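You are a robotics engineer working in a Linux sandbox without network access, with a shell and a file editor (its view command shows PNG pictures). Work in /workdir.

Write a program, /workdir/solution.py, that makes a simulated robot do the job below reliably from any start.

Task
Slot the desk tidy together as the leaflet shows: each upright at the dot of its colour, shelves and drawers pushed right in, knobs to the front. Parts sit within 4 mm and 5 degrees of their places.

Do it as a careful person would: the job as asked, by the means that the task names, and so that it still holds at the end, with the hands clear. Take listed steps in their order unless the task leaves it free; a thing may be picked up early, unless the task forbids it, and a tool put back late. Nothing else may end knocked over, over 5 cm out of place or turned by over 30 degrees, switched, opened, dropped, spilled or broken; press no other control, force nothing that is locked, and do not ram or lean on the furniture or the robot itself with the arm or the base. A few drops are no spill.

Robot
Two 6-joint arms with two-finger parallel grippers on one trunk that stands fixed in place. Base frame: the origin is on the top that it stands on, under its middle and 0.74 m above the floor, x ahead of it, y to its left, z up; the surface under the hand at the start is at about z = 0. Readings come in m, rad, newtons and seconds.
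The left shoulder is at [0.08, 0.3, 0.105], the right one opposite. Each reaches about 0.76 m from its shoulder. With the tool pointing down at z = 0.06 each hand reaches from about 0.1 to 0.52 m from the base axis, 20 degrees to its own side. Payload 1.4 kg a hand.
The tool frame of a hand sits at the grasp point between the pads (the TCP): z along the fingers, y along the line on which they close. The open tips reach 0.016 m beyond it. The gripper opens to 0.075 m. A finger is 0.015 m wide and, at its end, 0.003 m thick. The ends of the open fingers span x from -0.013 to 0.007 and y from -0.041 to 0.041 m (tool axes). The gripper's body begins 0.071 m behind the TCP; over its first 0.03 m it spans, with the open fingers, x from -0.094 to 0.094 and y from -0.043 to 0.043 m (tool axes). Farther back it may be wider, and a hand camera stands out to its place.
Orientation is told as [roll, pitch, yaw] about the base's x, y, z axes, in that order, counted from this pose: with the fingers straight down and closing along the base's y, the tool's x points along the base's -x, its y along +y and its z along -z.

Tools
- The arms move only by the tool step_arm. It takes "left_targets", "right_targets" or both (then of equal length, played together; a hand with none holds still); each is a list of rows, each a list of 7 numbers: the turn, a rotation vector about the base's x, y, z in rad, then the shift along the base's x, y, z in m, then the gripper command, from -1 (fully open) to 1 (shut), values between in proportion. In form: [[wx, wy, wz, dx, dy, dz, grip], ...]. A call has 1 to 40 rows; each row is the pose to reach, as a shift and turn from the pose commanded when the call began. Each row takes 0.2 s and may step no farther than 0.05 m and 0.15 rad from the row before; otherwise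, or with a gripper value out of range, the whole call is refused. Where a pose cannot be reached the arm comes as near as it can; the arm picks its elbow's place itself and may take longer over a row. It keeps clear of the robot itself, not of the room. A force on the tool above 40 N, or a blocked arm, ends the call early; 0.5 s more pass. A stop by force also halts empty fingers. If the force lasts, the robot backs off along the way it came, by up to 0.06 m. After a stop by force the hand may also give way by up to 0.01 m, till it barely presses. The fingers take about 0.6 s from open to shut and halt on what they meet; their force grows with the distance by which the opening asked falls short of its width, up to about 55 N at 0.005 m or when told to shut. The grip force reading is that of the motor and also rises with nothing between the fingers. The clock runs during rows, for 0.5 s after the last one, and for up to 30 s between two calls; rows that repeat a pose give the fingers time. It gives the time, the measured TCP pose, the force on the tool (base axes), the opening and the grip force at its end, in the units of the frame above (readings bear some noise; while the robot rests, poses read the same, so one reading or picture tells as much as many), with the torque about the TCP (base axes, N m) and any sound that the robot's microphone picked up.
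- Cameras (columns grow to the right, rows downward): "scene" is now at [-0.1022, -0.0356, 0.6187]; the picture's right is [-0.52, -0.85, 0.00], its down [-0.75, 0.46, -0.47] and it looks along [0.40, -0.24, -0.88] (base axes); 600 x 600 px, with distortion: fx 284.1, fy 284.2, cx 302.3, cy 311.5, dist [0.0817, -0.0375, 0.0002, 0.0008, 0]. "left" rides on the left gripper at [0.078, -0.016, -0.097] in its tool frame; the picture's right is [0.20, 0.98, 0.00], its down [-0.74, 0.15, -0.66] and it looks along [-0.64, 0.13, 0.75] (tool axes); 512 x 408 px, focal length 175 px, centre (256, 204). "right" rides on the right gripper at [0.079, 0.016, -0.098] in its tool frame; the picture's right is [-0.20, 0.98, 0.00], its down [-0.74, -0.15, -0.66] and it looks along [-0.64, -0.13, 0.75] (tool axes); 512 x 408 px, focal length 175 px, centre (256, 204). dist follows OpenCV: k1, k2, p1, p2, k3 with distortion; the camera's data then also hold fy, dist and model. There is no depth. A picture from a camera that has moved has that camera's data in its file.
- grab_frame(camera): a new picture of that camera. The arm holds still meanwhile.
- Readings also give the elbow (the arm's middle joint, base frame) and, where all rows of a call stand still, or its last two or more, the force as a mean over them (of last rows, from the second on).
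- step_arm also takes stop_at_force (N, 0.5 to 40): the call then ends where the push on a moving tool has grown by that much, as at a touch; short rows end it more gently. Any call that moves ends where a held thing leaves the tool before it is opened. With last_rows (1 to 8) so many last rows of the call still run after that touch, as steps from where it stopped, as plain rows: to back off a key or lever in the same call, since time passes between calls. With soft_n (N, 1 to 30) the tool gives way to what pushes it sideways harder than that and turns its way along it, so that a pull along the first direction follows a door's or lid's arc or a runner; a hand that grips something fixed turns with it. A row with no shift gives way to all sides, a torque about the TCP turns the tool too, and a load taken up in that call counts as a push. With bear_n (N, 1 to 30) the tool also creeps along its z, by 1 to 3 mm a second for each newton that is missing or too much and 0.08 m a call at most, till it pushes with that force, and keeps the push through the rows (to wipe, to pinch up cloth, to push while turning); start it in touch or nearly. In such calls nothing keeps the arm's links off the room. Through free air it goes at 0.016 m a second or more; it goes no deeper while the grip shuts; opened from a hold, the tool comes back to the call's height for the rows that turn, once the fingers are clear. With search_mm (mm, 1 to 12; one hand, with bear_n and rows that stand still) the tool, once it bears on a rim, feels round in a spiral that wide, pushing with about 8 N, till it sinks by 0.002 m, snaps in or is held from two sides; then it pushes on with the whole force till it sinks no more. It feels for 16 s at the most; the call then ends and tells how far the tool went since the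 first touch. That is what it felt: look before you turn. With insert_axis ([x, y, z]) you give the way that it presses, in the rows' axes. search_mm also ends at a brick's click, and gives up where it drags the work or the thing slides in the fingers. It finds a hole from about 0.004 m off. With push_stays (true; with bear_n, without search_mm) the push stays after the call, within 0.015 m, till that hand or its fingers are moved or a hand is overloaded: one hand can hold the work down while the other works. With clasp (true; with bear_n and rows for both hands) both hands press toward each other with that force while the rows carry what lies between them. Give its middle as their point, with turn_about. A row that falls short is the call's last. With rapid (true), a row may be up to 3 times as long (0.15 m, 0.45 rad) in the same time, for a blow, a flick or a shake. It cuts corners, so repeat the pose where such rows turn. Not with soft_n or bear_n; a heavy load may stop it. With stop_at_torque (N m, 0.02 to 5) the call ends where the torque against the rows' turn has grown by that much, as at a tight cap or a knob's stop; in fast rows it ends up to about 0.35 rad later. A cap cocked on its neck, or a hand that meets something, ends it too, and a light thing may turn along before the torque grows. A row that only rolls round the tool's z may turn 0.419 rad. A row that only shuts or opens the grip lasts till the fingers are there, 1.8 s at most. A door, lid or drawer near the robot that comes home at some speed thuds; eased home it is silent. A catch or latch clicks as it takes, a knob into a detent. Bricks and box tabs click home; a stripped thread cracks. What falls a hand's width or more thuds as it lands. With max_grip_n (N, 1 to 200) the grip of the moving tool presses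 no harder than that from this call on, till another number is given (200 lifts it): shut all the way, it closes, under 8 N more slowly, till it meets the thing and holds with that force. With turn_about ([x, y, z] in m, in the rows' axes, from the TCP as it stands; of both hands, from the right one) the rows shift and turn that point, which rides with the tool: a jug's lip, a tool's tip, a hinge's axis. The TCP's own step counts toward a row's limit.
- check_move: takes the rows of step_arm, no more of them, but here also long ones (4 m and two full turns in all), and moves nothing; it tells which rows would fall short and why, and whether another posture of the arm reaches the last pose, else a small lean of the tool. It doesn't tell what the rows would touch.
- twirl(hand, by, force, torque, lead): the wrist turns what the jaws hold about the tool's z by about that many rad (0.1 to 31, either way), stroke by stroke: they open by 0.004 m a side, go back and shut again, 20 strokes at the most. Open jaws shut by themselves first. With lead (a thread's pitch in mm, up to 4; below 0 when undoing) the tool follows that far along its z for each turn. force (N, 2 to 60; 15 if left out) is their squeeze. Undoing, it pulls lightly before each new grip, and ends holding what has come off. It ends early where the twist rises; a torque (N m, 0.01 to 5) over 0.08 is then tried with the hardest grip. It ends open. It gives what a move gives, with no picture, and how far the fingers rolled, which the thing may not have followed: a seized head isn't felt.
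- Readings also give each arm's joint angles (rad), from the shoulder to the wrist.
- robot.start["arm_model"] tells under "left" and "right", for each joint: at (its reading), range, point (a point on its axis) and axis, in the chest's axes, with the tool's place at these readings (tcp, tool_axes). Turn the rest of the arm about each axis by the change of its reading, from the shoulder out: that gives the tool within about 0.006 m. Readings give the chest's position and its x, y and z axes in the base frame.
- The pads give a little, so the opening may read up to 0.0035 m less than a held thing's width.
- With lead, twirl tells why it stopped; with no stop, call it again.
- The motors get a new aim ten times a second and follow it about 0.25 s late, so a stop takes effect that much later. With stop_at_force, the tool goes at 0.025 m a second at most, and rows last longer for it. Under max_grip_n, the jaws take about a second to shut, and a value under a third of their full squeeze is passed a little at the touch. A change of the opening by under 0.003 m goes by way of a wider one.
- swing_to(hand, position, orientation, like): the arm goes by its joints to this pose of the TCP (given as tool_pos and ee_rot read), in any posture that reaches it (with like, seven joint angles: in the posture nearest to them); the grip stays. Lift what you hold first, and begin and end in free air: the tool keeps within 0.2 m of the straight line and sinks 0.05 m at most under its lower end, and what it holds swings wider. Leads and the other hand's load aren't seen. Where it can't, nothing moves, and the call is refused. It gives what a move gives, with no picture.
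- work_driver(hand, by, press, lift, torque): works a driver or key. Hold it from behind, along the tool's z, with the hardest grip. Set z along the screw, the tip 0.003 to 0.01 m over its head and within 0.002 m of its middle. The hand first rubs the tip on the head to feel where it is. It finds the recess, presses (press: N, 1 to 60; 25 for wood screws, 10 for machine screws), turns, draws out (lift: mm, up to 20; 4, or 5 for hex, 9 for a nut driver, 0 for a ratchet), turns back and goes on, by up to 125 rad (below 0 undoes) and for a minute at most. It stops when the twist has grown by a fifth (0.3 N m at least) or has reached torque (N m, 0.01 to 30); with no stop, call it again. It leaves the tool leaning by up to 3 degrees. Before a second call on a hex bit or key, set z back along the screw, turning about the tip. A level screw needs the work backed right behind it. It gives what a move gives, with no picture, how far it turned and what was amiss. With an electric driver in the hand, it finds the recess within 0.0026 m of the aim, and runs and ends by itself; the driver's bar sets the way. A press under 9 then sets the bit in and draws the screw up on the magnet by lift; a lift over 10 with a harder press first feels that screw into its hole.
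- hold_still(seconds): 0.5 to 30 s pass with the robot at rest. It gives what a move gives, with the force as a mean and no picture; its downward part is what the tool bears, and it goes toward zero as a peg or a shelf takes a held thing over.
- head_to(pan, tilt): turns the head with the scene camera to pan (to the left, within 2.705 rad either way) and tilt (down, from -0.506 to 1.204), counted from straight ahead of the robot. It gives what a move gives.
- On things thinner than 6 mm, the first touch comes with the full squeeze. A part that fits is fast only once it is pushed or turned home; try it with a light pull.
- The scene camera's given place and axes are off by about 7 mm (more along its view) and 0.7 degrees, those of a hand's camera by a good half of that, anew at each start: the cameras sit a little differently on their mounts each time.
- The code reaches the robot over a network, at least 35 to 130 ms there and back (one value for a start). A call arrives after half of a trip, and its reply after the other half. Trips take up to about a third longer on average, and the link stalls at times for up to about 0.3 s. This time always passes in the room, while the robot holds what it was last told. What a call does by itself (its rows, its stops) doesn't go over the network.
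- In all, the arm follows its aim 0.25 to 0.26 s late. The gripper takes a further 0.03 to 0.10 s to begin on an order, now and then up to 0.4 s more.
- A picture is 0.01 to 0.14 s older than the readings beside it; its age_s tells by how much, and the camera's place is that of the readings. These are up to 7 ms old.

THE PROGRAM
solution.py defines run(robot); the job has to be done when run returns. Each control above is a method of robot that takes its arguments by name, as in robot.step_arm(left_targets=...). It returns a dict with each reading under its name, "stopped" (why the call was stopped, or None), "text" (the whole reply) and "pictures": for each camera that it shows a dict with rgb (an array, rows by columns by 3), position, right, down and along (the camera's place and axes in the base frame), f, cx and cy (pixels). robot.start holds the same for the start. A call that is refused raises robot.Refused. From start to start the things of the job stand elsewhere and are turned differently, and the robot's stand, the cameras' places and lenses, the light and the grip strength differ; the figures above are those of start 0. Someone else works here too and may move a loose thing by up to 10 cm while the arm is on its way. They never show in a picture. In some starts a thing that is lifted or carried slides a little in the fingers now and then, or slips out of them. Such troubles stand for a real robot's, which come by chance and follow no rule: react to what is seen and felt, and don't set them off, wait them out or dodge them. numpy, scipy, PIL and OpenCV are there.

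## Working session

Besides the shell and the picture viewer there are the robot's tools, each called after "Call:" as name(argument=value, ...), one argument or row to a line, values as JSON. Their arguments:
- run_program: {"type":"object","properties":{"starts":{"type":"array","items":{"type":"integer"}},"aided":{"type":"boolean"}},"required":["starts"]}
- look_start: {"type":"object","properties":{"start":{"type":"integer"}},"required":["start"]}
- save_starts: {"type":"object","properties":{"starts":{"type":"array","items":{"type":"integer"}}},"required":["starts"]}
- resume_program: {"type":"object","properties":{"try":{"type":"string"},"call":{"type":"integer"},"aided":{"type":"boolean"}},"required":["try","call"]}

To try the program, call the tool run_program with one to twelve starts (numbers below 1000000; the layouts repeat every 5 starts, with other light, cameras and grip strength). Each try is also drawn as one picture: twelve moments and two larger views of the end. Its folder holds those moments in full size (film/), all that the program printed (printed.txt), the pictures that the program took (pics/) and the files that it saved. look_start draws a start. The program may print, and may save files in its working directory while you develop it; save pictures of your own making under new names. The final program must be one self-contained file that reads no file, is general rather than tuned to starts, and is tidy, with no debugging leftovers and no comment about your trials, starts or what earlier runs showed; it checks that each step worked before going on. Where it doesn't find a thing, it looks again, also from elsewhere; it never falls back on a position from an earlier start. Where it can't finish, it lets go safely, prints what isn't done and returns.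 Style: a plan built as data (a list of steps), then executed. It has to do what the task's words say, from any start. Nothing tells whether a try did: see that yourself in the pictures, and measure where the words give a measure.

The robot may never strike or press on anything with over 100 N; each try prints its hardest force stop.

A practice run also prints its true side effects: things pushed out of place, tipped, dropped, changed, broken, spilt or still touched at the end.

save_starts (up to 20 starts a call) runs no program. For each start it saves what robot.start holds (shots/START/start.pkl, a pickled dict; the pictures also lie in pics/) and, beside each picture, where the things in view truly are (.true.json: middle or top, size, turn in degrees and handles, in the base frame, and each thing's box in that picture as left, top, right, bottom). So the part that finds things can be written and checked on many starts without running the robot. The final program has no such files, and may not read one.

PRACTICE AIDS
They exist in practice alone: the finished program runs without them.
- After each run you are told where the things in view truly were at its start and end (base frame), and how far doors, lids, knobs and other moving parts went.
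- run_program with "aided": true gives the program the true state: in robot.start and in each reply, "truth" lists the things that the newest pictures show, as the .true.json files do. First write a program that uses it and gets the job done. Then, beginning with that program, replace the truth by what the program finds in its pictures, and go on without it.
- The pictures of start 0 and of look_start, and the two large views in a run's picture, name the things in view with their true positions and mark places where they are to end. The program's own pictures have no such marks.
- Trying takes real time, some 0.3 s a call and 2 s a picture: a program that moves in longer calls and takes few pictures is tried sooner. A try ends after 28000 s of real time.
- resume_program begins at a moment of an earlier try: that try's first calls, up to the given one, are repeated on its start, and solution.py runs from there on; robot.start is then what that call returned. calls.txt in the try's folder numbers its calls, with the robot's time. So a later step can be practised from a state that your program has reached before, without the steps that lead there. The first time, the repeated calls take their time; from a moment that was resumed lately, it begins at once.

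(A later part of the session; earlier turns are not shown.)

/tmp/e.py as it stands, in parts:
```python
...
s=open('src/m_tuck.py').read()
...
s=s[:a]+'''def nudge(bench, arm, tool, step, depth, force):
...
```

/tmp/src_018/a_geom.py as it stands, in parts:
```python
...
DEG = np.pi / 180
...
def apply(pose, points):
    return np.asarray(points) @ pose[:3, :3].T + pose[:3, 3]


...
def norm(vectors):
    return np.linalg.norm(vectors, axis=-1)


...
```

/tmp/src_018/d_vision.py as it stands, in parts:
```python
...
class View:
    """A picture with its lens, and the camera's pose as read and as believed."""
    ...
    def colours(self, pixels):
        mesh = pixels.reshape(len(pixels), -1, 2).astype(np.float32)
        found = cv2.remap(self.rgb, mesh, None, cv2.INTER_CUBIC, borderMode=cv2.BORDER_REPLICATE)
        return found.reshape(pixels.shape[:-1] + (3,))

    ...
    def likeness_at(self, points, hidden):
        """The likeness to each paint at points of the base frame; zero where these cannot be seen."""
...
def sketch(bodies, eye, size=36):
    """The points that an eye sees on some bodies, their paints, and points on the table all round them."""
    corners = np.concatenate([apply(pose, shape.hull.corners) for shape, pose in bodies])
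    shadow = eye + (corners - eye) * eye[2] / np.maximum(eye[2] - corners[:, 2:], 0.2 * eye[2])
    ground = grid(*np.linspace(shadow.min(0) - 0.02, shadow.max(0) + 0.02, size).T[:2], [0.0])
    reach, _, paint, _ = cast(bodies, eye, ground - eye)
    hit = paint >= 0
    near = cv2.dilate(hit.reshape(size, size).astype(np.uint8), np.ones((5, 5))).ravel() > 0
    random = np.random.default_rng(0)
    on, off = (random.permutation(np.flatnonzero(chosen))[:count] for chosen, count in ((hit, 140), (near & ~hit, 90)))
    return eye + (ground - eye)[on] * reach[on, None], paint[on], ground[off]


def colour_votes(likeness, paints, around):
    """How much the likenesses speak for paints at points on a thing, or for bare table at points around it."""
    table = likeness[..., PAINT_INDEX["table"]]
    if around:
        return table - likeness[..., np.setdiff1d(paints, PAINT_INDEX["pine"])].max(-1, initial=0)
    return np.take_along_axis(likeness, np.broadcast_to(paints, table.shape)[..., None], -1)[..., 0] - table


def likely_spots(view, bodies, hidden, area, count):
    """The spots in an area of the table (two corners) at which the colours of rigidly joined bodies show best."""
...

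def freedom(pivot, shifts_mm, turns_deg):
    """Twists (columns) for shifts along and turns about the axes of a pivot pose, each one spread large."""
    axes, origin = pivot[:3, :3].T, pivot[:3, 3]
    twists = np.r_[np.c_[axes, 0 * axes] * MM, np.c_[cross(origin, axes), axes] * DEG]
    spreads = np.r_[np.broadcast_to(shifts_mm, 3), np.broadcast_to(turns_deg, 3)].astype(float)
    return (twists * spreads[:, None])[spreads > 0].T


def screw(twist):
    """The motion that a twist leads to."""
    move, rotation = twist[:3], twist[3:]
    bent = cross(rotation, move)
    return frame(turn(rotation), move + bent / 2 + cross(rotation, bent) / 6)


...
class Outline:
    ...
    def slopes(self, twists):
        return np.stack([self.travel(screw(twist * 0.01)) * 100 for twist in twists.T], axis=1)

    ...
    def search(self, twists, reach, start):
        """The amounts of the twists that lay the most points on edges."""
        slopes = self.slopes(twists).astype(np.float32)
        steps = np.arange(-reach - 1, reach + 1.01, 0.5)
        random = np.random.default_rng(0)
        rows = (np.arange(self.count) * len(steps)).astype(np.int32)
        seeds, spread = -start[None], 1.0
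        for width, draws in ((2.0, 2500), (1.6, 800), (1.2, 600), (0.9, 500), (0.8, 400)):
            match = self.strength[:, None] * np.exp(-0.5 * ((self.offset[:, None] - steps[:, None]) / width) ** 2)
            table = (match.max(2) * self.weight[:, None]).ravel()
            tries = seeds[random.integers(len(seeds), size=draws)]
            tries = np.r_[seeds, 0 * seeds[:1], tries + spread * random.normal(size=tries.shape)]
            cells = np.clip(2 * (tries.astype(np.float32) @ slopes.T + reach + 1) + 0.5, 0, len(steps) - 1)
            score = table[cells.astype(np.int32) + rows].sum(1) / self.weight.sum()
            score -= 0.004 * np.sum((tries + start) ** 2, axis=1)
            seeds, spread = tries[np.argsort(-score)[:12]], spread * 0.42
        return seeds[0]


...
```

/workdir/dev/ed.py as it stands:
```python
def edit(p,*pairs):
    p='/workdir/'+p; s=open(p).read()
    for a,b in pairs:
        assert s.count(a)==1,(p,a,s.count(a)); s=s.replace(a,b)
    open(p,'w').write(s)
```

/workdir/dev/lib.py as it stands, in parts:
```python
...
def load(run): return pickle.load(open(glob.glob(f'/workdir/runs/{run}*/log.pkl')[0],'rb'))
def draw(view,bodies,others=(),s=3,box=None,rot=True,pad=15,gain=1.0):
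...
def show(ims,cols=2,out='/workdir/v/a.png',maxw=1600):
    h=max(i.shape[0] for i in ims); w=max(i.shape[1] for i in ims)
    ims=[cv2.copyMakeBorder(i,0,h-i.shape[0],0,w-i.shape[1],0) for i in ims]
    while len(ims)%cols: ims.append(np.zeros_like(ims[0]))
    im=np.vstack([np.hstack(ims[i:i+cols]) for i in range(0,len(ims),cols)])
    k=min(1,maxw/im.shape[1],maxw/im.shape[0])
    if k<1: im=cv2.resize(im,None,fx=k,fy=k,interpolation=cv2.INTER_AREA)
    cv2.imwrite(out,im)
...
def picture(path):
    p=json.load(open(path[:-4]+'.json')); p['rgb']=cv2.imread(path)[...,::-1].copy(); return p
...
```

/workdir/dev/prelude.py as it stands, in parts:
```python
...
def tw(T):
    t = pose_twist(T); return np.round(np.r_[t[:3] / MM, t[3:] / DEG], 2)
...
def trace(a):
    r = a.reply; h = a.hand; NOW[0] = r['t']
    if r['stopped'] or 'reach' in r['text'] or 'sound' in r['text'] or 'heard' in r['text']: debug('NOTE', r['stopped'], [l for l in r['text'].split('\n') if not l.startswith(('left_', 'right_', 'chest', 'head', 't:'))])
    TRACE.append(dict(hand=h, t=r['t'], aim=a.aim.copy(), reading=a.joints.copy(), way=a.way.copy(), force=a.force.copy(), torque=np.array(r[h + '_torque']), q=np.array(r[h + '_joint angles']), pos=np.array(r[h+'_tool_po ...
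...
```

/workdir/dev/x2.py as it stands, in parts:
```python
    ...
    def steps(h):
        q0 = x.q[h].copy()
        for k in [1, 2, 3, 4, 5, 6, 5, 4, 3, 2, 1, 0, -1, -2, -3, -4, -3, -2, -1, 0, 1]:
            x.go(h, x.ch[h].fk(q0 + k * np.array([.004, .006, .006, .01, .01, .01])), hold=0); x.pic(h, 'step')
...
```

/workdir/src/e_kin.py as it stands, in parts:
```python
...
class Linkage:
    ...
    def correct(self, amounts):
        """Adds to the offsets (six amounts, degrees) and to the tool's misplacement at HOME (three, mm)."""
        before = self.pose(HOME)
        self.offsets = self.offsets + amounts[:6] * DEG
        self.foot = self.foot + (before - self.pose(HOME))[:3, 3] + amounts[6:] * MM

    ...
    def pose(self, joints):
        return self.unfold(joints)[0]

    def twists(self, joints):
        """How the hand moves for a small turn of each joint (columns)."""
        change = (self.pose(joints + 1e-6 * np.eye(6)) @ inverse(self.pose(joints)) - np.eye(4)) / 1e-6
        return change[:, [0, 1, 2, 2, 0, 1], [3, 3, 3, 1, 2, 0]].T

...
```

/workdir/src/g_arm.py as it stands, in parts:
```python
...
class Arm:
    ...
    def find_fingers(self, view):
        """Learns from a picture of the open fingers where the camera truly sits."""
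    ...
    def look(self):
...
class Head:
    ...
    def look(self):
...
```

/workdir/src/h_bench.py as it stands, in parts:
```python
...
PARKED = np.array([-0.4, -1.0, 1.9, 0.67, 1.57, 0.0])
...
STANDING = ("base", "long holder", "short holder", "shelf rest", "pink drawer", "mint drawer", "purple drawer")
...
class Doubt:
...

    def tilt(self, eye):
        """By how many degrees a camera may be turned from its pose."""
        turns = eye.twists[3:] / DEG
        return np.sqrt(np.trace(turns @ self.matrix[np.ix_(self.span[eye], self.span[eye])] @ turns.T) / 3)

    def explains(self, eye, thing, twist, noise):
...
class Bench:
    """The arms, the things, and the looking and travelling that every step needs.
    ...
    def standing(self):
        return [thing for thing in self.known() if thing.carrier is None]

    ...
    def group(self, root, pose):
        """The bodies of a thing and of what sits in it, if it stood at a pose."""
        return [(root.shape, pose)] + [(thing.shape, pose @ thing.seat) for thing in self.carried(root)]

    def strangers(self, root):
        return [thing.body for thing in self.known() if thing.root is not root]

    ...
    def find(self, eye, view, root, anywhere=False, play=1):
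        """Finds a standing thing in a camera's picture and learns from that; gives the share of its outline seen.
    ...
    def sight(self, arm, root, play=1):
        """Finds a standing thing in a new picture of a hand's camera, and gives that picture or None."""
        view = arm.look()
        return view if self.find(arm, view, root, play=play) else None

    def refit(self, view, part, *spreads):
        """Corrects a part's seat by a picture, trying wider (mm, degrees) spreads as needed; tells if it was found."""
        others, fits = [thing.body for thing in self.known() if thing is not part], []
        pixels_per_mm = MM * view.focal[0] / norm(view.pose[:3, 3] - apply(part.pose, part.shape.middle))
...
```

```bash
cd /workdir; cat dev/phys.py; cat dev/tl.sh; cat dev/v1.py dev/v2.py dev/v3.py
```

```text
"""My own rough contact model of the arms and the kit, with a stand-in for the picture fits."""
import sys,pickle,time,types,glob,os
import mujoco
mod=types.ModuleType('sol'); sys.modules['sol']=mod; g=mod.__dict__; g['STUB']=1
for f in sorted(glob.glob(os.environ.get('SRC','/workdir/src')+'/[a-y]_*.py'))+['/workdir/dev/prelude.py']: exec(compile(open(f).read(),f,'exec'),g)
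globals().update({k:v for k,v in g.items() if not k.startswith('__')})
def S(v): return ' '.join('%.7g'%x for x in np.ravel(v))
def quat(R): q=Rotation.from_matrix(R[:3,:3]).as_quat(); return np.r_[q[3],q[:3]]
CELLS={'upright':[(-60,60,0,20),(-60,60,20,134),(-60,21.7,134,150),(28.3,60,134,150)],'board':[(-200,200,0,20),(-200,200,20,200)],
 'rail':[(-200,200,14,40),(-200,200,40,80)]+[(a,b,0,14) for a,b in zip((-200,-96.5,-36.5,36.5,96.5),(-96.5,-36.5,36.5,96.5,200))],
 'panel':[(-50,50,-1,62),(-50,0,62,80),(0,50,62,80)]}
def pieces(name,shape):
    solids=shape.solids
    if name=='long holder':
        solids=[block(-125,125,-55,55,0,5)]+[block(-125,125,a,b,5,20) for a,b in ((-55,-39.6),(-32.4,-3.6),(3.6,32.4),(39.6,55))]
        solids+=[block(*sorted((s*h,s*125)),y-3.6,y+3.6,5,20) for y,h in ((-36,35.6),(0,111.6),(36,80.6)) for s in (1,-1)]
    if name=='short holder':
        e=[-80]+[x+s for x in (-57,-19,19,57) for s in (-5.1,5.1)]+[80]
        solids=[block(-80,80,-50,50,0,5),block(-80,80,-50,-36.6,5,20),block(-80,80,30.6,50,5,20)]+[block(a,b,-36.6,30.6,5,20) for a,b in zip(e[::2],e[1::2])]
    cells=CELLS.get(name.split()[-1],[(-999,999,-999,999)])
    for p in solids:
        for a,b,c,d in cells:
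            o=band(p.corner/MM,0,a+1e-4,b-1e-4)
            if len(o)>2: o=band(o,1,c+1e-4,d-1e-4)
            if len(o)<3: continue
            o=np.array(o)
            if abs(np.sum(o[:,0]*np.roll(o[:,1],-1)-o[:,1]*np.roll(o[:,0],-1)))<1: continue
            o=o.round(2)*MM; o=o[ConvexHull(o).vertices]
            V=np.r_[p.lift(o,p.low),p.lift(o,p.high)]
            if name=='lemon panel': V[:,0]*=34.72/35
            if name in SHELVES: V[:,0]*=28.25/28.5
            yield V
class Robot:
    class Refused(Exception): pass
    def __init__(s,n,seed,poses,joints=None,mu=None,frozen=(),welded=()):
        s.rng=r=np.random.default_rng(seed); s.mu=mu=mu or r.uniform(.35,.8)
        s.start=pickle.load(open(f'/workdir/shots/{n}/start.pkl','rb')); s.r=dict(s.start); s.t=0; s.calls=s.looks=0; s.peak=0; s.hook=None
        s.link={h:Linkage(h) for h in HANDS}
        P={h:frame(Rotation.from_euler('xyz',s.r[h+'_ee_rot']).as_matrix()@TOOL_DOWN,s.r[h+'_tool_pos']) for h in HANDS}
        s.mount={h:inverse(P[h])@View(s.start['pictures'][h]).read for h in HANDS}
        s.mount_err={h:twist_pose(r.normal(size=6)*np.repeat((.4*MM,.1*DEG),3)) for h in HANDS}
        s.off={h:r.normal(size=6)*np.array((.7,.7,.7,1.8,1.8,1.8))*DEG for h in HANDS}
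        s.kit=g['_kit'](); assets=[]; body=[]; act=[]; eq=[]
        def geom(V,extra):
            lo,hi=V.min(0),V.max(0)
            if len(V)==8 and np.allclose(np.minimum(abs(V-lo),abs(V-hi)),0,atol=1e-6): return f'<geom type="box" pos="{S((lo+hi)/2)}" size="{S((hi-lo)/2)}" {extra}/>'
            assets.append(f'<mesh name="m{len(assets)}" vertex="{S(V)}"/>'); return f'<geom type="mesh" mesh="m{len(assets)-1}" {extra}/>'
        extra=''
        for name,T in sorted(poses.items(),key=lambda e:e[0]=='base'):
            G=''.join(geom(V,f'density="600" friction="{mu} .005 .0001" contype="{4 if name in frozen else 1}" conaffinity="{3 if name in frozen else 7}"') for V in pieces(name,s.kit[name].shape))
            k=name.split()[-1]; k='shelf' if name in SHELVES else k
            box=dict(upright=(-4.5,4.5,-48,42,20,148),board=(-101,101,-3,3,20,124),rail=(-111,111,-3,3,14,67),panel=(-35,35,-3,3,0,74),shelf=(-28.25,28.25,-45,45,0,6),drawer=(-24.5,24.5,-44,44,0,35),base=(-31.75,31.75,-36,30,5,20)).get(k)
            if box: G+=geom(grid(box[:2],box[2:4],box[4:])*MM,'mass="0" contype="8" conaffinity="0"')
            if name in welded: T=inverse(poses['base'])@T; extra+=f'<body name="{name}" pos="{S(T[:3,3])}" quat="{S(quat(T))}">{G}</body>'; continue
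            body.append(f'<body name="{name}" pos="{S(T[:3,3])}" quat="{S(quat(T))}">{"" if name in frozen else "<freejoint/>"}{G}{extra*(name=="base")}</body>')
        for h in HANDS:
            L=s.link[h]; sd=L.side; fr=FRICTION*STIFFNESS*r.uniform(.8,1.25,6); gc=r.uniform(.93,.98)
            spec=[(L.foot,(0,0,0),(0,0,-sd),.5,(0,0,0)),((.02,0,0),(0,0,0),Y,1.2,(0,0,.13)),((0,0,UPPER_ARM),(0,-np.pi/2,0),Y,.9,FOREARM/2),(FOREARM,(0,-np.pi/2,0),Y,.35,(0,0,-.04)),
                  ((0,0,-WRIST_DROP),(-sd*np.pi/2,0,0),(sd,0,0),.35,(0,0,-.02)),((0,0,0),(0,0,0),(0,0,sd),.5,(0,0,-.07))]
            x=''
            for k,(p,e,a,m,c) in enumerate(spec):
                x+=f'<body pos="{S(p)}" quat="{S(quat(turn(e)))}" gravcomp="{gc}"><inertial pos="{S(c)}" mass="{m}" diaginertia=".002 .002 .001"/><joint name="{h}{k}" axis="{S(a)}" armature="{.03 if k<3 else .004}" frictionloss="{fr[k]}" solimpfriction=".9999 .9999 .001" solreffriction=".004 1"/>'
                if k in (0,4,5): x+=f'<joint name="{h}b{k}" axis="{S(a)}" armature=".002" damping=".3" stiffness="{30 if k==0 else 3}" range="{S(np.array((-1,1))*(.06 if k==0 else .2)*DEG)}" solreflimit=".006 1"/>'
                act.append(f'<position name="{h}{k}" joint="{h}{k}" kp="{STIFFNESS[k]}" kv="{5 if k<3 else 1.5}"/>')
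            lumps=gripper_lumps(0); C='contype="2" conaffinity="5" mass="0"'
            x+=f'<body name="{h}" pos="{S(TOOL_DOWN@TOOL_FROM_WRIST)}" quat="{S(quat(TOOL_DOWN))}">'+''.join(geom(V,C) for V in lumps[6:])
            for i,side in enumerate((-1,1)):
                x+=f'<body name="{h}f{i}" gravcomp="1"><inertial pos="0 0 -.03" mass=".05" diaginertia="1e-4 1e-4 1e-4"/><joint name="{h}f{i}" type="slide" axis="0 {side} 0" range="0 .0375" armature=".3"/>'
                for V in lumps[3*i:3*i+3]:
                    V=V.copy(); V[:,1]=side*np.maximum(abs(V[:,1]),1.2*MM); x+=geom(V,C+' friction=".6 .005 .0001"')
                x+=f'<geom type="box" pos="0 {side*.0015} .007" size=".004 .0015 .009" mass="0" contype="0" conaffinity="8" priority="1" friction=".47 .005 .0001" solref=".005 1" solimp=".97 .99 .001"/></body>'
                act.append(f'<position name="{h}f{i}" joint="{h}f{i}" kp="22000" kv="250" forcerange="-55 55"/>')
            eq.append(f'<joint joint1="{h}f0" joint2="{h}f1" solref=".004 1" solimp=".999 .999 .001"/>')
            body.append(x+'</body>'*7)
        xml=f'''<mujoco><compiler angle="radian" boundmass="1e-5" boundinertia="1e-9"/><option timestep="0.002" integrator="implicitfast" cone="elliptic" impratio="300" tolerance="1e-6"><flag multiccd="enable"/></option>
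        <default><geom solref=".004 1" solimp=".98 .995 .001"/></default><asset>{"".join(assets)}</asset>
        <worldbody><geom name="table" type="plane" size="2 2 .1" contype="4" conaffinity="3" priority="1" friction=".65 .005 .0001"/>{"".join(body)}</worldbody>
        <equality>{"".join(eq)}</equality><actuator>{"".join(act)}</actuator></mujoco>'''
        s.m=m=mujoco.MjModel.from_xml_string(xml); s.d=d=mujoco.MjData(m); s.names=list(poses)
        s.qa={h:[m.joint(f'{h}{k}').qposadr[0] for k in range(6)] for h in HANDS}; s.fa={h:[m.joint(f'{h}f{k}').qposadr[0] for k in range(2)] for h in HANDS}
        s.ca={h:[m.actuator(f'{h}{k}').id for k in range(6)] for h in HANDS}; s.ga={h:[m.actuator(f'{h}f{k}').id for k in range(2)] for h in HANDS}
        s.cmd={}; s.w={}; s.aimw={}
        for h in HANDS:
            q=s.link[h].joints(P[h]) if joints is None else joints-s.off[h]
            s.cmd[h]=s.link[h].pose(q); d.qpos[s.qa[h]]=d.ctrl[s.ca[h]]=q+s.off[h]; d.qpos[s.fa[h]]=d.ctrl[s.ga[h]]=s.w[h]=s.aimw[h]=.0375
        s.tick(5); s.start=dict(s.reply()); s.start['pictures']={**s.start['pictures'],**{h:s.grab_frame(h)['pictures'][h] for h in HANDS}}
    def true(s,name): b=s.d.body(name); return frame(b.xmat.reshape(3,3),b.xpos)
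    def place(s,name,T):
        a=s.m.jnt_qposadr[s.m.body(name).jntadr[0]]; s.d.qpos[a:a+7]=np.r_[T[:3,3],quat(T)]; mujoco.mj_forward(s.m,s.d)
    def contacts(s,name,skip=HANDS):
        out=[]; i=s.m.body(name).id; f=np.zeros(6)
        for k,c in enumerate(s.d.contact):
            a,b=s.m.geom_bodyid[c.geom]
            if i in (a,b):
                o=s.m.body(a if b==i else b).name
                if o.startswith(skip): continue
                mujoco.mj_contactForce(s.m,s.d,k,f); F=c.frame.reshape(3,3).T@f[:3]*(1 if b==i else -1)
                if norm(F)>.02: out.append((o,c.pos.copy(),F))
        return out
    def tick(s,n=1):
        for _ in range(n):
            for _ in range(5):
                for h in HANDS: s.w[h]+=np.clip(s.aimw[h]-s.w[h],-.0013,.0013); s.d.ctrl[s.ga[h]]=s.w[h] if s.aimw[h]>0 or s.w[h]>0 else -.003
                mujoco.mj_step(s.m,s.d,10)
            s.t+=.1
            if s.hook: s.hook(s)
    def reply(s):
        for h in HANDS:
            q=s.d.qpos[s.qa[h]]; Q=s.link[h].pose(q-s.off[h]); J=s.link[h].twists(q); W=np.linalg.lstsq(J.T,-STIFFNESS*(s.d.ctrl[s.ca[h]]-q),rcond=1e-4)[0]
            s.r.update({h+'_tool_pos':Q[:3,3].tolist(),h+'_ee_rot':Rotation.from_matrix(Q[:3,:3]@TOOL_DOWN).as_euler('xyz').tolist(),h+'_opening':max(0,s.d.qpos[s.fa[h]].sum()-.0006*(s.aimw[h]==0)),h+'_contact_force':W[:3],'t':s.t,'stopped':None,'text':''})
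        return dict(s.r)
    def step_arm(s,**k):
        s.calls+=1; s.tick()
        H=[h for h in HANDS if h+'_targets' in k]; P=dict(s.cmd); n=len(k[H[0]+'_targets']); assert n<=40
        for i in range(n):
            Q={}
            for h in H:
                r=np.array(k[h+'_targets'][i]); Q[h]=frame(turn(r[:3])@P[h][:3,:3],P[h][:3,3]+r[3:6]); d=pose_twist(inverse(s.cmd[h])@Q[h])
                if not(norm(d[:3])<=.05 and norm(d[3:])<=.15): raise s.Refused('step')
                s.aimw[h]=(1-r[6])/2*.0375
            for share in (.5,1):
                for h in H:
                    c=s.link[h].joints(between(s.cmd[h],Q[h],share))
                    if np.isfinite(c).all(): s.d.ctrl[s.ca[h]]=np.clip(c,*JOINT_RANGE)+s.off[h]
                s.tick()
            s.cmd.update(Q)
        s.tick(5); return s.reply()
    def hold_still(s,seconds): s.tick(int(seconds*10)); return s.reply()
    def grab_frame(s,camera):
        s.looks+=1; p=dict(s.start['pictures'][camera])
        if camera!='scene':
            C=s.link[camera].pose(s.d.qpos[s.qa[camera]]-s.off[camera])@s.mount[camera]; p.update(position=C[:3,3],right=C[:3,0],down=C[:3,1],along=C[:3,2])
            p['true']=s.true(camera)@s.mount[camera]@s.mount_err[camera]
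        p['world']={k:s.true(k) for k in s.names}; p['noise']=s.rng.integers(1<<30)
        return {'pictures':{camera:p}}
    def head_to(s,**k): return s.reply()
_vi=View.__init__
def view_init(s,p): _vi(s,p); s.true=p.get('true',s.read); s.world=p.get('world'); s.noise=p.get('noise',0); s.head='true' not in p
View.__init__=view_init
def seen_pose(view,name):
    r=np.random.default_rng(view.noise+len(name)); T=view.world[name]; k=3 if view.head else 1
    return view.pose@inverse(view.true)@T@twist_pose(r.normal(size=6)*np.repeat((.25*MM,.12*DEG),3)*k)
class FakeFit(Fit):
    def __init__(s,view,bodies,twists,others=(),reach=10,traced=None):
        shape,pose=bodies[0]; name=NAMES.get(id(shape)); s.amounts=np.zeros(twists.shape[1]); s.motion=np.eye(4); s.quality=.9; s.count=300; s.doubt=twists@twists.T*1e-2
        if name is None or name not in view.world: return
        T=seen_pose(view,name); pts=shape.points[::max(1,len(shape.points)//60)]; eye=inverse(view.pose)
        if 'upright' in name and abs(apply(inverse(T),view.pose[:3,3])[0])<.03 and view.world[name][2,3]>.012:
            e=np.random.default_rng(view.noise).normal(size=3); T=T@at(z=125)@twist_pose(np.r_[0,e[0]*MM*.7,e[1]*MM*.7,e[2]*.7*DEG,0,0])@at(z=-125)
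        want=view.pixels(apply(eye@T,pts)); ok=(apply(eye@T,pts)[:,2]>.03)&np.all((want>0)&(want<view.size),1)
        if ok.sum()<6: s.quality=0.; s.count=0; return
        pts,want=pts[ok],want[ok]; f=lambda a:(view.pixels(apply(eye@screw(twists@a)@pose,pts))-want).ravel()
        if np.median(norm(f(s.amounts).reshape(-1,2)))>reach*1.3: s.quality=.22; return
        for _ in range(3):
            e=f(s.amounts); J=np.stack([(f(s.amounts+d*.01)-e)*100 for d in np.eye(len(s.amounts))],1); H=J.T@J/.6**2+np.eye(J.shape[1])
            s.amounts=np.clip(s.amounts-np.linalg.solve(H,J.T@e/.6**2+s.amounts),-4,4)
        s.motion=screw(twists@s.amounts); s.doubt=twists@np.linalg.solve(H,twists.T)
        s.quality=.2+.6*np.exp(-.25*np.sum(f(s.amounts).reshape(-1,2)**2,1)/.8**2).mean()
g['Fit']=FakeFit
def locate(self,view,root,area,tilt):
    T=seen_pose(view,root.name); ok=np.all((T[:2,3]>area[0]-.02)&(T[:2,3]<area[1]+.02)) and T[2,2]>.95
    return T,.8*ok
Bench.locate=locate
ORDER=(('green',-57),('red',-19),('blue',19),('yellow',57))
def sort_uprights(b,v):
    for c,x in ORDER: b.things[c+' upright'].seat=at(x)
    return True
g['sort_uprights']=sort_uprights; g['keep']=lambda *a:None; g['save_log']=lambda:None
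def layout(n,rng=None):
    T=g['_kit']()
    for k,v in LAYOUTS.items(): T[k].put(None,on_table(*v[n%5][:2],v[n%5][2]*DEG)@shift(y=0.006*('drawer' in k)))
    for c,x in ORDER: T[c+' upright'].seat=at(x)
    return T
def errors(r,steps):
    B=inverse(r.true('base')); out={}
    for st in steps:
        if st.parts:
            E=[inverse(st.home)@B@r.true(p) for p in st.parts if p in r.names]; mid=r.kit[st.parts[0]].shape.middle
            out[st.title]=min(((round(norm(apply(e,mid)-mid)/MM,1),round(norm(turn_vector(e))/DEG,1)) for e in E))
    return out
#!/bin/bash
grep -E "STEP|== tuck|  > |NOTE|hold |gripped|seen [a-z]|pushed" /workdir/runs/$1/debug.txt | awk '/STEP 2/{o=1} o' | sed 's/\[ */[/g; s/ *\]/]/g; s/  */ /g' | cut -c1-170
exec(open('/workdir/dev/lib.py').read())
run,tag=sys.argv[1],sys.argv[2]; times=list(map(float,sys.argv[3:])); log=load(run); ims=[]
for t in times:
    e=min((e for e in log[::-1] if e['tag']==tag),key=lambda e:abs(e['t']-t)); v,B,O=entry(e); print(e['t'],e['quality'],e['bodies'][0][0])
    B=[(s,e['motion']@p) for s,p in B]
    ims.append(draw(v,B,O,s=2,box=[76,60,436,408],rot=False))
show(ims,3 if len(ims)>4 else 2,maxw=1900)
exec(open('/workdir/dev/lib.py').read())
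ims=[]
for a in sys.argv[1:]:
    run,t=a.split('@'); log=load('016_start'+run if len(run)<4 else run); t=float(t)
    e=min((e for e in log[::-1] if e['tag']=='refit'),key=lambda e:abs(e['t']-t)); v,B,O=entry(e); print(e['t'],e['quality'],e['bodies'][0][0])
    B=[(s,e['motion']@p) for s,p in B]
    c=v.pixels(apply(inverse(v.pose)@B[0][1],B[0][0].middle)); c=np.clip(c,110,v.size-110).astype(int)
    ims.append(draw(v,B,O,s=3,box=[*(c-105),*(c+105)],rot=False))
show(ims,3 if len(ims)>4 else 2,maxw=1900)
exec(open('/workdir/dev/lib.py').read())
ims=[]; S=shapes()
for a in sys.argv[1:]:
    run,t,k=a.split('@'); log=load('016_start'+run if len(run)<4 else run); t=float(t); st=PLAN[int(k)]
    e=min((e for e in log if e['tag']=='find' and e['bodies'][0][0]=='base' and not e['dist'].any()),key=lambda e:abs(e['t']-t)); v,B,O=entry(e)
    B=[(s,e['motion']@p) for s,p in B]; P=B[0][1]@st.home; i=int(np.argmin([apart(P,p) for s,p in B])); sh=B.pop(i)[0]
    c=v.pixels(apply(inverse(v.pose)@P,np.array(st.kind.push_at)*MM)); c=np.clip(c,50,v.size-50).astype(int); r=int(os.environ.get('R',50)) if 'os' in globals() else 50
    ims.append(draw(v,[(sh,P)],B+O,s=6,box=[*(c-r),*(c+r)],rot=True,gain=1.3))
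show(ims,3 if len(ims)>4 else 2,maxw=1800)
```

```bash
cd /workdir; ls runs/018_start11/pics | head -30; head -90 runs/018_start11/debug.txt | cut -c1-190; ls shots
```

```text
000_left.json
000_left.png
000_right.json
000_right.png
000_scene.json
000_scene.png
010_scene.json
010_scene.png
013_right.json
013_right.png
019_left.json
019_left.png
022_left.json
022_left.png
026_left.json
026_left.png
029_left.json
029_left.png
039_left.json
039_left.png
042_left.json
042_left.png
049_left.json
049_left.png
050_scene.json
050_scene.png
054_left.json
054_left.png
056_left.json
056_left.png
   0.0 STEP 0 find the parts 
   0.0 fingers left 0.94 [ 2.31 -4.35  2.8   0.13  0.13  0.09]
   3.7 fingers right 0.87 [ 3.18  2.7   2.1   0.    0.03 -0.14]
   7.2 travel left 0.025 2 0.55 [-0.4  -1.    1.9   0.67  1.57  0.  ]
  13.0 travel right 0.025 2 0.56 [-0.4  -1.    1.9   0.67  1.57  0.  ]
  18.8    candidate 0.84 0.94 298 [288. 104.   0.   0.   0. -78.] [293.58 104.97  -6.72   0.01   0.43 -73.96]
  18.8    candidate 0.71 0.94 299 [293. 109.   0.   0.   0. -66.] [293.75 105.02  -6.95   0.09   0.47 -73.9 ]
  18.8    candidate 0.63 0.94 298 [303. 110.   0.   0.   0. -66.] [294.03 105.11  -7.41   0.11   0.35 -73.94]
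  18.8    candidate 0.59 0.94 298 [298. 109.   0.   0.   0. -90.] [293.95 105.08  -7.26   0.14   0.39 -73.94]
  18.8 locate base 0.94 [293.58 104.97  -6.72   0.01   0.43 -73.96]
  18.8 PLACED base [293.58 104.97  -6.72   0.01   0.43 -73.96] 
  18.8   learn base 0 0.5
  18.8 find head base 0.94 298 [-3.22 -0.94 -7.2  -0.28  0.22 -0.05]
  18.8   learn base 0 3.7
  18.8   offsets [ 0.02 -2.67 -9.23  0.5   0.3  -0.19] place [296.04 103.24 -74.02] seen [0. 0. 0. 0. 0. 0.]
  18.8    candidate 0.69 0.81 367 [397. 405.   0.   0.   0. -90.] [387.55 401.5    4.11   0.21  -0.51 -89.5 ]
  18.8    candidate 0.64 0.81 374 [400. 415.   0.   0.   0. -90.] [387.92 401.87   3.63   0.26  -0.42 -89.42]
  18.8    candidate 0.58 0.82 371 [387. 405.   0.   0.   0. -78.] [387.22 401.18   4.52   0.21  -0.54 -89.49]
  18.8    candidate 0.55 0.8 376 [390. 415.   0.   0.   0. -78.] [387.35 401.42   4.22   0.15  -0.46 -89.45]
  18.8 locate long holder 0.81 [387.55 401.5    4.11   0.21  -0.51 -89.5 ]
  18.8 PLACED long holder [387.55 401.5    4.11   0.21  -0.51 -89.5 ] 
  18.8   learn long holder 0 1.1
  18.8 find head long holder 0.81 374 [1.16 5.57 2.96 0.19 0.09 0.26]
  18.8   learn long holder 0 7.3
  18.8   offsets [-0.1  -2.37 -9.17  0.39  0.3  -0.21] place [385.95 402.15 -89.29] seen [0. 0. 0. 0. 0. 0.]
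  18.8    candidate 0.56 0.55 556 [ 327. -138.    0.    0.    0.  -54.] [ 317.02 -131.2     3.09   -0.      0.17  -65.09]
  18.8    candidate 0.54 0.55 556 [ 322. -133.    0.    0.    0.  -66.] [ 316.82 -131.07    3.32    0.1     0.09  -65.05]
  18.8    candidate 0.53 0.54 553 [ 327. -135.    0.    0.    0.  -66.] [ 317.25 -131.19    2.82    0.11    0.07  -65.04]
  18.8    candidate 0.48 0.54 550 [ 327. -135.    0.    0.    0.  -54.] [ 317.14 -131.13    3.08    0.09    0.08  -65.01]
  18.8 locate short holder 0.55 [ 317.02 -131.2     3.09   -0.      0.17  -65.09]
  18.8 PLACED short holder [ 317.02 -131.2     3.09   -0.      0.17  -65.09] 
  18.8   learn short holder 0 1.5
  18.8 find head short holder 0.54 552 [-0.45 -0.21  1.67  0.06 -0.03 -0.04]
  18.8   learn short holder 0 0.6
  18.8   offsets [-0.16 -2.23 -8.88  0.41  0.3  -0.21] place [ 318.15 -131.94  -65.11] seen [0. 0. 0. 0. 0. 0.]
  18.8    candidate 0.59 0.87 196 [197. 381.   0.   0.   0. -66.] [194.46 380.14   0.29   0.19  -0.01 -68.99]
  18.8    candidate 0.5 0.86 197 [207. 386.   0.   0.   0. -78.] [195.12 380.9   -0.86   0.18   0.17 -68.96]
  18.8    candidate 0.4 0.24 253 [217. 386.   0.   0.   0. -90.] [221.9  386.35   2.24   0.14   0.02 -86.57]
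  18.8    candidate 0.37 0.68 200 [229. 296.   0.   0.   0. -66.] [225.97 297.88   0.35   0.17   0.1  -68.92]
  18.8 locate shelf rest 0.87 [194.46 380.14   0.29   0.19  -0.01 -68.99]
  18.8 PLACED shelf rest [194.46 380.14   0.29   0.19  -0.01 -68.99] 
  18.8   learn shelf rest 0 0.2
  18.8 find head shelf rest 0.86 193 [-1.    1.54  0.38  0.03  0.02 -0.08]
  18.8   learn shelf rest 0 0.4
  18.8   offsets [-0.17 -2.24 -8.92  0.4   0.31 -0.23] place [194.19 379.78 -69.05] seen [0. 0. 0. 0. 0. 0.]
  18.8    candidate 0.62 0.89 130 [ 211. -272.    0.   -0.   -0. -102.] [ 210.02 -275.87    1.57   -0.16   -0.69  -92.15]
  18.8    candidate 0.62 0.89 132 [ 211. -277.    0.    0.    0.  -90.] [ 210.28 -276.13    1.05   -0.15   -0.77  -91.98]
  18.8    candidate 0.53 0.45 133 [ 211. -272.    0.    0.    0.  -66.] [ 209.51 -271.69   -0.37    0.09   -0.16  -82.09]
  18.8    candidate 0.53 0.42 138 [ 216. -267.    0.   -0.   -0. -114.] [ 211.17 -270.2    -1.03    0.01    0.11 -103.87]
  18.8 locate pink drawer 0.89 [ 210.02 -275.87    1.57   -0.16   -0.69  -92.15]
  18.8 PLACED pink drawer [ 210.02 -275.87    1.57   -0.16   -0.69  -92.15] 
  18.8   learn pink drawer 0 2.2
  18.8 find head pink drawer 0.88 133 [ 5.87  3.83  1.03  0.07 -0.08  0.07]
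  18.8   learn pink drawer 0 4.2
  18.8   offsets [-0.18 -2.21 -8.88  0.37  0.27 -0.2 ] place [ 209.54 -275.01  -92.14] seen [0. 0. 0. 0. 0. 0.]
  18.8    candidate 0.68 0.84 144 [ 280. -392.    0.    0.    0.  -54.] [ 280.25 -391.37    1.8    -0.27   -0.81  -53.23]
  18.8    candidate 0.63 0.85 146 [ 280. -392.    0.    0.    0.  -66.] [ 280.29 -391.41    1.71   -0.25   -0.82  -53.43]
  18.8    candidate 0.62 0.84 145 [ 280. -392.    0.    0.    0.  -42.] [ 280.18 -391.28    1.84   -0.29   -0.79  -52.97]
  18.8    candidate 0.55 0.3 135 [ 285. -392.    0.    0.    0.  -18.] [ 289.07 -393.36    0.11    0.15   -0.09  -22.65]
  18.8 locate mint drawer 0.84 [ 280.25 -391.37    1.8    -0.27   -0.81  -53.23]
  18.8 PLACED mint drawer [ 280.25 -391.37    1.8    -0.27   -0.81  -53.23] 
  18.8   learn mint drawer 0 5.7
  18.8 find head mint drawer 0.84 149 [ 8.94  1.32  1.53  0.01 -0.13  0.  ]
  18.8   learn mint drawer 0 6.8
  18.8   offsets [-0.17 -2.21 -8.89  0.34  0.23 -0.18] place [ 279.27 -390.34  -53.21] seen [0. 0. 0. 0. 0. 0.]
  18.8    candidate 0.62 0.78 112 [ 424. -307.    0.   -0.   -0. -102.] [ 422.85 -306.      0.37    0.13   -0.48 -102.51]
  18.8    candidate 0.53 0.76 114 [ 424. -307.    0.    0.    0.  -90.] [ 422.11 -306.16   -0.79   -0.17   -0.18 -102.41]
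  18.8    candidate 0.51 0.77 114 [ 424. -307.    0.   -0.   -0. -114.] [ 422.15 -306.07   -0.31   -0.12   -0.13 -102.81]
  18.8    candidate 0.5 0.44 111 [ 419. -312.    0.   -0.   -0. -126.] [ 420.53 -310.33   -0.08   -0.12   -0.01 -113.88]
  18.8 locate purple drawer 0.78 [ 422.85 -306.      0.37    0.13   -0.48 -102.51]
  18.8 PLACED purple drawer [ 422.85 -306.      0.37    0.13   -0.48 -102.51] 
  18.8   learn purple drawer 0 2.2
  18.8 find head purple drawer 0.78 112 [ 1.72  3.85  0.74  0.05 -0.02 -0.01]
  18.8   learn purple drawer 0 1.4
  18.8   offsets [-0.17 -2.23 -8.91  0.33  0.22 -0.18] place [ 421.7  -305.26 -102.52] seen [0. 0. 0. 0. 0. 0.]
  18.8 travel right 0.025 2 0.55 [ 0.58 -0.24  1.72  1.14  1.57 -0.  ]
  28.7 find right short holder 0.13 1304 [12.11 11.78 -5.93 -0.39  1.42 -4.05]
  28.7    candidate 0.33 0.11 588 [ 411. -127.    0.   -0.   -0. -150.] [ 403.27 -124.53   -2.53   -0.28    1.48 -155.46]
  28.7    candidate 0.28 0.11 603 [ 401. -127.    0.   -0.   -0. -174.] [ 393.08 -121.67   -3.48    0.29   -0.37 -170.26]
  28.7    candidate 0.27 0.11 582 [ 396. -127.    0.   -0.   -0. -162.] [ 399.52 -132.6    -0.37   -1.68    1.   -160.83]
  28.7    candidate 0.27 0.09 787 [ 421. -127.    0.   -0.   -0. -138.] [ 422.82 -131.58    0.34   -0.13    0.33 -138.64]
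  28.7 locate short holder 0.11 [ 403.27 -124.53   -2.53   -0.28    1.48 -155.46]
  28.7 travel right 0.025 2 0.54 [-0.4  -1.    1.9   0.67  1.57  0.  ]
  35.7 travel left 0.025 2 1.05 [ 1.03  0.61  0.7   1.31  1.57 -0.  ]
  45.8 find left short holder 0.5 688 [-15.63   2.4   -2.88  -1.33   2.3    4.5 ]
  45.8    candidate 0.43 0.49 692 [ 310. -122.    0.    0.    0.  -54.] [ 313.57 -116.03   -2.57    0.36    2.48  -60.26]
  45.8    candidate 0.41 0.45 692 [ 319. -127.    0.    0.    0.  -54.] [ 314.68 -118.73   -3.91   -0.21    2.14  -60.59]
  45.8    candidate 0.41 0.49 691 [ 310. -112.    0.    0.    0.  -66.] [ 313.59 -116.08   -2.6     0.34    2.49  -60.29]
  45.8    candidate 0.38 0.49 690 [ 319. -127.    0.    0.    0.  -66.] [ 313.66 -116.26   -2.71    0.26    2.54  -60.39]
  45.8 locate short holder 0.49 [ 313.57 -116.03   -2.57    0.36    2.48  -60.26]
0
11
12
13
14
16
17
18
19
2
20
25
3
4
50
55
6
7
8
9
```

```bash
cd /workdir; cat > dev/f1.py <<'EOF'
"""first hand pictures of a run, each taken as the first one after the head's survey"""
exec(open('/workdir/dev/lib.py').read())
import os
QUIET=[]
def debug(*a): QUIET.append(' '.join(map(str,a)))
def keep(*a): pass
run=sys.argv[1]; n=int(run.split('start')[1]); pics=sorted(glob.glob(f'/workdir/runs/{run}/pics/*.png'))
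class R:
    start=pickle.load(open(f'/workdir/shots/{n}/start.pkl','rb'))
    def grab_frame(s,camera): return {'pictures':{camera:picture(s.path)}}
import copy
scene=[p for p in pics if 'scene' in p][1]
for p in [p for p in pics if 'scene' not in p and not os.path.basename(p).startswith('000')][:int(sys.argv[2])]:
    r=R(); b=Bench(r)
    for a in b.arms: a.find_fingers(View(r.start['pictures'][a.hand])); a.joints=PARKED
    r.path=scene; v=b.head.look()
    for k in STANDING: b.find(b.head,v,b.things[k])
    a=b.arms['right' in p]; r.path=p; v=a.look(); QUIET.clear()
    root=min(b.standing(),key=lambda t:norm((t.place-a.pose)[:2,3])); t=time.time()
    q=b.find(a,v,root)
    print(os.path.basename(p),root.name,round(q,2),round(time.time()-t,1),'s'); print('\n'.join('     '+l[:170] for l in QUIET))
EOF
python3 dev/f1.py 018_start11 1; grep -n "right" runs/018_start11/debug.txt | grep find | head -8 | cut -c1-150
```

```text
013_right.png short holder 0.0 2.3 s
     find right short holder 0.07 1141 [-10.94 -14.45  -4.31  -2.67   2.43   5.23]
        candidate 0.33 0.16 588 [ 411. -127.    0.   -0.   -0. -150.] [ 407.61 -117.84   -3.23   -0.76    9.35 -156.84]
        candidate 0.28 0.11 589 [ 401. -127.    0.   -0.   -0. -174.] [ 396.19 -125.19  -12.6    -2.04   -5.39 -167.22]
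        candidate 0.27 0.13 593 [ 396. -127.    0.   -0.   -0. -162.] [ 396.7  -128.24   -1.08   -3.68    5.31 -158.41]
        candidate 0.27 0.09 715 [ 421. -127.    0.   -0.   -0. -138.] [ 428.53 -129.72   10.79   -2.69    1.84 -138.22]
     locate short holder 0.16 [ 407.61 -117.84   -3.23   -0.76    9.35 -156.84]
77:  28.7 find right short holder 0.13 1304 [12.11 11.78 -5.93 -0.39  1.42 -4.05]
286: 163.8 find right short holder 0.18 1180 [ 2.44  4.16  1.39  0.55  1.76 -4.38]
293: 167.7 find right short holder 0.14 1244 [ 11.72 -12.1    0.3   -1.     0.28  -4.17]
300: 172.1 find right short holder 0.1 1113 [ 2.19  5.66  3.22  1.61  1.55 -2.56]
307: 178.6 find right short holder 0.25 1103 [-16.81  11.36  13.05   3.13   1.72  -0.28]
315: 178.6 find right short holder 0.63 1082 [-11.31  21.43  12.3    3.75   1.71   0.82]
320: 184.2 find right short holder 0.47 1221 [-7.91  0.26  2.1   2.03  1.49 -0.55]
328: 187.3 find right short holder 0.46 1278 [-1.02 -3.44 -0.11  0.55  0.35 -0.49]
```

```bash
cd /workdir; cat >> dev/f1.py <<'EOF'
    if len(sys.argv)>3:
        v.pose=a.camera; show([draw(v,b.group(root,root.place),b.strangers(root),s=2,box=[0,0,512,408],rot=False)],1); print(tw(a.pose),a.joints)
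EOF
python3 dev/f1.py 018_start11 1 show | tail -1
```

```text
[ 297.05 -149.29  211.66  -43.1   145.21   11.34] [ 0.56 -0.22  1.71  1.14  1.56 -0.01]
```

View /workdir/v/a.png

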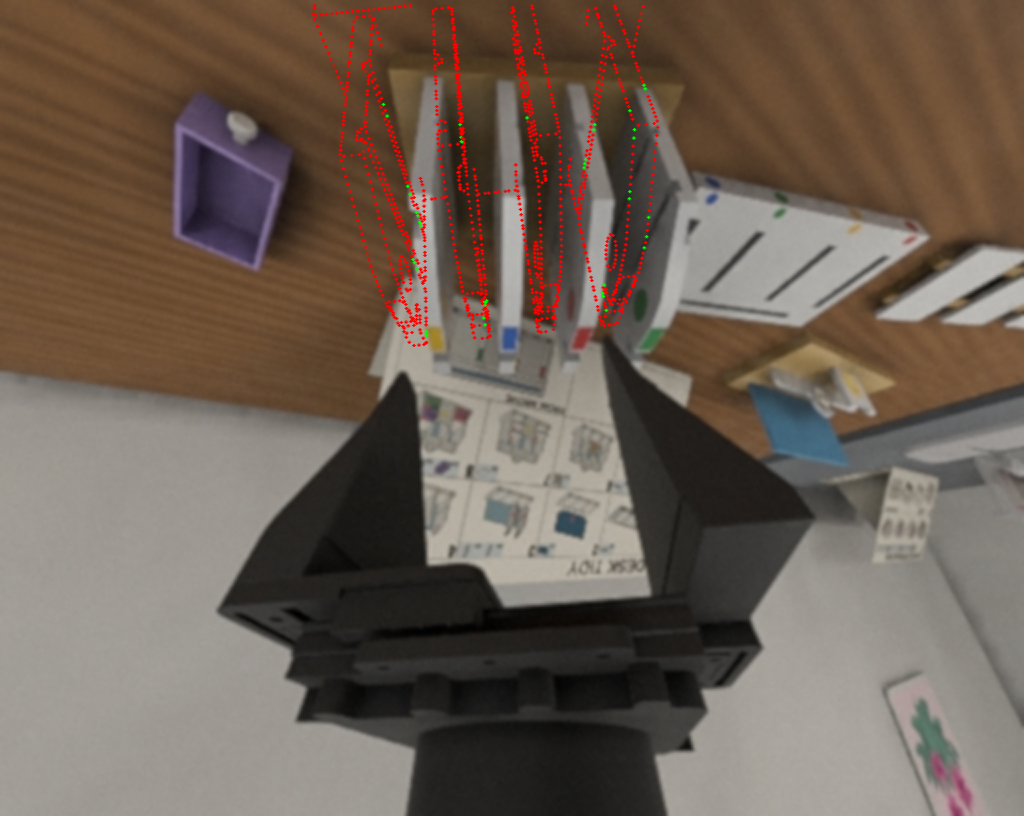

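```bash
cd /workdir; cat > dev/p_tmp.py <<'EOF'
from ed import edit
edit('src/d_vision.py',
('''def freedom(pivot,''','''def evolve(merit, seeds, rounds):
    """The best amounts by some merit, drawn ever closer round the best so far; rounds gives (setting, draws)."""
    random, spread = np.random.default_rng(0), 1.0
    for setting, draws in rounds:
        tries = seeds[random.integers(len(seeds), size=draws)]
        tries = np.r_[seeds, 0 * seeds[:1], tries + spread * random.normal(size=tries.shape)]
        seeds, spread = tries[np.argsort(-merit(tries, setting))[:12]], spread * 0.42
    return seeds[0]


def likely_bearing(view, groups, twists):
    """The amounts of some twists of the camera with which groups of bodies best suit the picture's colours."""
    points, paints, ring = map(np.concatenate, zip(*[sketch(group, view.pose[:3, 3]) for group in groups]))

    def merit(tries, _):
        own, bare = (colour_votes(view.likeness_at(np.array([apply(screw(-twists @ amounts), dots) for amounts in tries]),
                                                   view.blind), paints, around).sum(1)
                     for dots, around in ((points[::3], False), (ring[::3], True)))
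        return own + bare - 0.5 * np.sum(tries ** 2, axis=1)

    paints = paints[::3]
    return evolve(merit, np.zeros((1, twists.shape[1])), [(None, 400)] * 4)


def freedom(pivot,'''),
('''        random = np.random.default_rng(0)
        rows = (np.arange(self.count) * len(steps)).astype(np.int32)
        seeds, spread = -start[None], 1.0
        for width, draws in ((2.0, 2500), (1.6, 800), (1.2, 600), (0.9, 500), (0.8, 400)):
            match = self.strength[:, None] * np.exp(-0.5 * ((self.offset[:, None] - steps[:, None]) / width) ** 2)
            table = (match.max(2) * self.weight[:, None]).ravel()
            tries = seeds[random.integers(len(seeds), size=draws)]
            tries = np.r_[seeds, 0 * seeds[:1], tries + spread * random.normal(size=tries.shape)]
            cells = np.clip(2 * (tries.astype(np.float32) @ slopes.T + reach + 1) + 0.5, 0, len(steps) - 1)
            score = table[cells.astype(np.int32) + rows].sum(1) / self.weight.sum()
            score -= 0.004 * np.sum((tries + start) ** 2, axis=1)
            seeds, spread = tries[np.argsort(-score)[:12]], spread * 0.42
        return seeds[0]
''','''        rows = (np.arange(self.count) * len(steps)).astype(np.int32)

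        def merit(tries, width):
            match = self.strength[:, None] * np.exp(-0.5 * ((self.offset[:, None] - steps[:, None]) / width) ** 2)
            table = (match.max(2) * self.weight[:, None]).ravel()
            cells = np.clip(2 * (tries.astype(np.float32) @ slopes.T + reach + 1) + 0.5, 0, len(steps) - 1)
            score = table[cells.astype(np.int32) + rows].sum(1) / self.weight.sum()
            return score - 0.004 * np.sum((tries + start) ** 2, axis=1)

        return evolve(merit, -start[None], ((2.0, 2500), (1.6, 800), (1.2, 600), (0.9, 500), (0.8, 400)))
'''))
edit('src/h_bench.py',
('''    def tilt(self, eye):
        """By how many degrees a camera may be turned from its pose."""
        turns = eye.twists[3:] / DEG
        return np.sqrt(np.trace(turns @ self.matrix[np.ix_(self.span[eye], self.span[eye])] @ turns.T) / 3)
''','''    def spreads(self, owner):
        """Independent corrections (columns), each one spread large."""
        return np.linalg.cholesky(self.matrix[np.ix_(self.span[owner], self.span[owner])])

    def tilt(self, eye):
        """By how many degrees a camera may be turned from its pose."""
        return np.linalg.norm(eye.twists[3:] @ self.spreads(eye)) / np.sqrt(3) / DEG
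'''),
('''        view = arm.look()
        return view if''','''        view = arm.look()
        if self.doubt.tilt(arm) > 1.2:
            spreads, groups = self.doubt.spreads(arm), [self.group(thing, thing.place) for thing in self.standing()]
            arm.correct(spreads @ likely_bearing(view, groups, arm.twists @ spreads))
            debug("bearing", arm.hand, arm.link.offsets / DEG)
        return view if'''))
EOF
python3 dev/p_tmp.py; sed -i 's/v=a.look(); QUIET.clear()/v=a.look(); QUIET.clear()/; s/q=b.find(a,v,root)/q=b.sight(a,root) is not None/; s/print(os.path.basename(p),root.name,round(q,2)/print(os.path.basename(p),root.name,q/' dev/f1.py; python3 dev/f1.py 018_start11 4 | cut -c1-150
```

```text
013_right.png short holder True 2.3 s
     bearing right [-0.41 -0.54  0.95  6.73 -1.9  -6.59]
     find right short holder 0.47 1306 [-3.26  1.6  -3.36 -1.07  1.07  0.26]
        candidate 0.28 0.3 1333 [ 305. -134.    0.    0.    0.  -78.] [ 311.75 -129.81   -7.12   -0.25    1.16  -64.7 ]
        candidate 0.22 0.4 1316 [ 305. -139.    0.    0.    0.  -66.] [ 313.87 -127.99   -3.54   -1.56    2.34  -64.72]
        candidate 0.21 0.12 918 [343. -63.   0.   0.   0. -18.] [342.75 -56.9   13.24  -0.94  -2.4  -15.8 ]
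        candidate 0.21 0.46 1304 [ 315. -133.    0.    0.    0.  -66.] [ 316.11 -126.98   -3.33   -0.39    1.59  -64.79]
     locate short holder 0.46 [ 316.11 -126.98   -3.33   -0.39    1.59  -64.79]
       learn short holder 0 1.3
       offsets [-0.31 -0.48  0.78  5.99 -0.86 -6.96] place [ 320.91 -127.23  -64.76] seen [-0.53  0.58 -0.83 -0.07  0.09  0.01]
019_left.png short holder True 2.5 s
     bearing left [ 0.62  0.4   0.49 -2.77 -0.68 -5.  ]
     find left short holder 0.52 695 [-0.29  1.58  3.32  1.09  0.35 -0.62]
        candidate 0.48 0.52 686 [ 320. -136.    0.    0.    0.  -66.] [ 317.24 -129.54    3.34    1.19   -0.27  -65.64]
        candidate 0.39 0.45 690 [ 326. -151.    0.    0.    0.  -66.] [ 318.37 -132.99    1.73    0.55   -0.71  -65.85]
        candidate 0.37 0.18 657 [ 326. -151.    0.    0.    0.  -54.] [ 326.32 -144.39   14.74    2.61   -1.04  -59.05]
        candidate 0.35 0.22 706 [ 330. -126.    0.    0.    0.  -78.] [ 323.46 -133.75    0.64    1.17   -0.36  -70.18]
     locate short holder 0.52 [ 317.24 -129.54    3.34    1.19   -0.27  -65.64]
       learn short holder 0 1.7
       offsets [ 0.45  0.32  0.31 -3.01 -1.47 -4.21] place [ 313.13 -132.24  -65.17] seen [ 0.41 -0.62  3.17  0.05 -0.24 -0.08]
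022_left.png base True 0.6 s
     bearing left [-0.89  0.79  0.23 -2.23 -2.96 -5.42]
     find left base 0.92 621 [-1.59  0.71  0.19 -0.96  0.46 -0.39]
       learn base 0 0.7
       offsets [-0.83  0.53  0.17 -2.89 -2.38 -5.17] place [297.33 102.54 -74.07] seen [ 0.1   0.07  0.22  0.01 -0.03  0.01]
026_left.png base True 0.5 s
     bearing left [-0.27  0.46 -1.34 -2.01 -1.88 -3.21]
     find left base 0.92 715 [1.79 1.04 1.24 0.42 0.2  1.27]
       learn base 0 0.6
       offsets [-0.19  0.34 -1.32 -1.82 -2.34 -4.41] place [294.83 102.06 -74.  ] seen [ 0.1   0.07  0.23  0.03 -0.03  0.  ]
```

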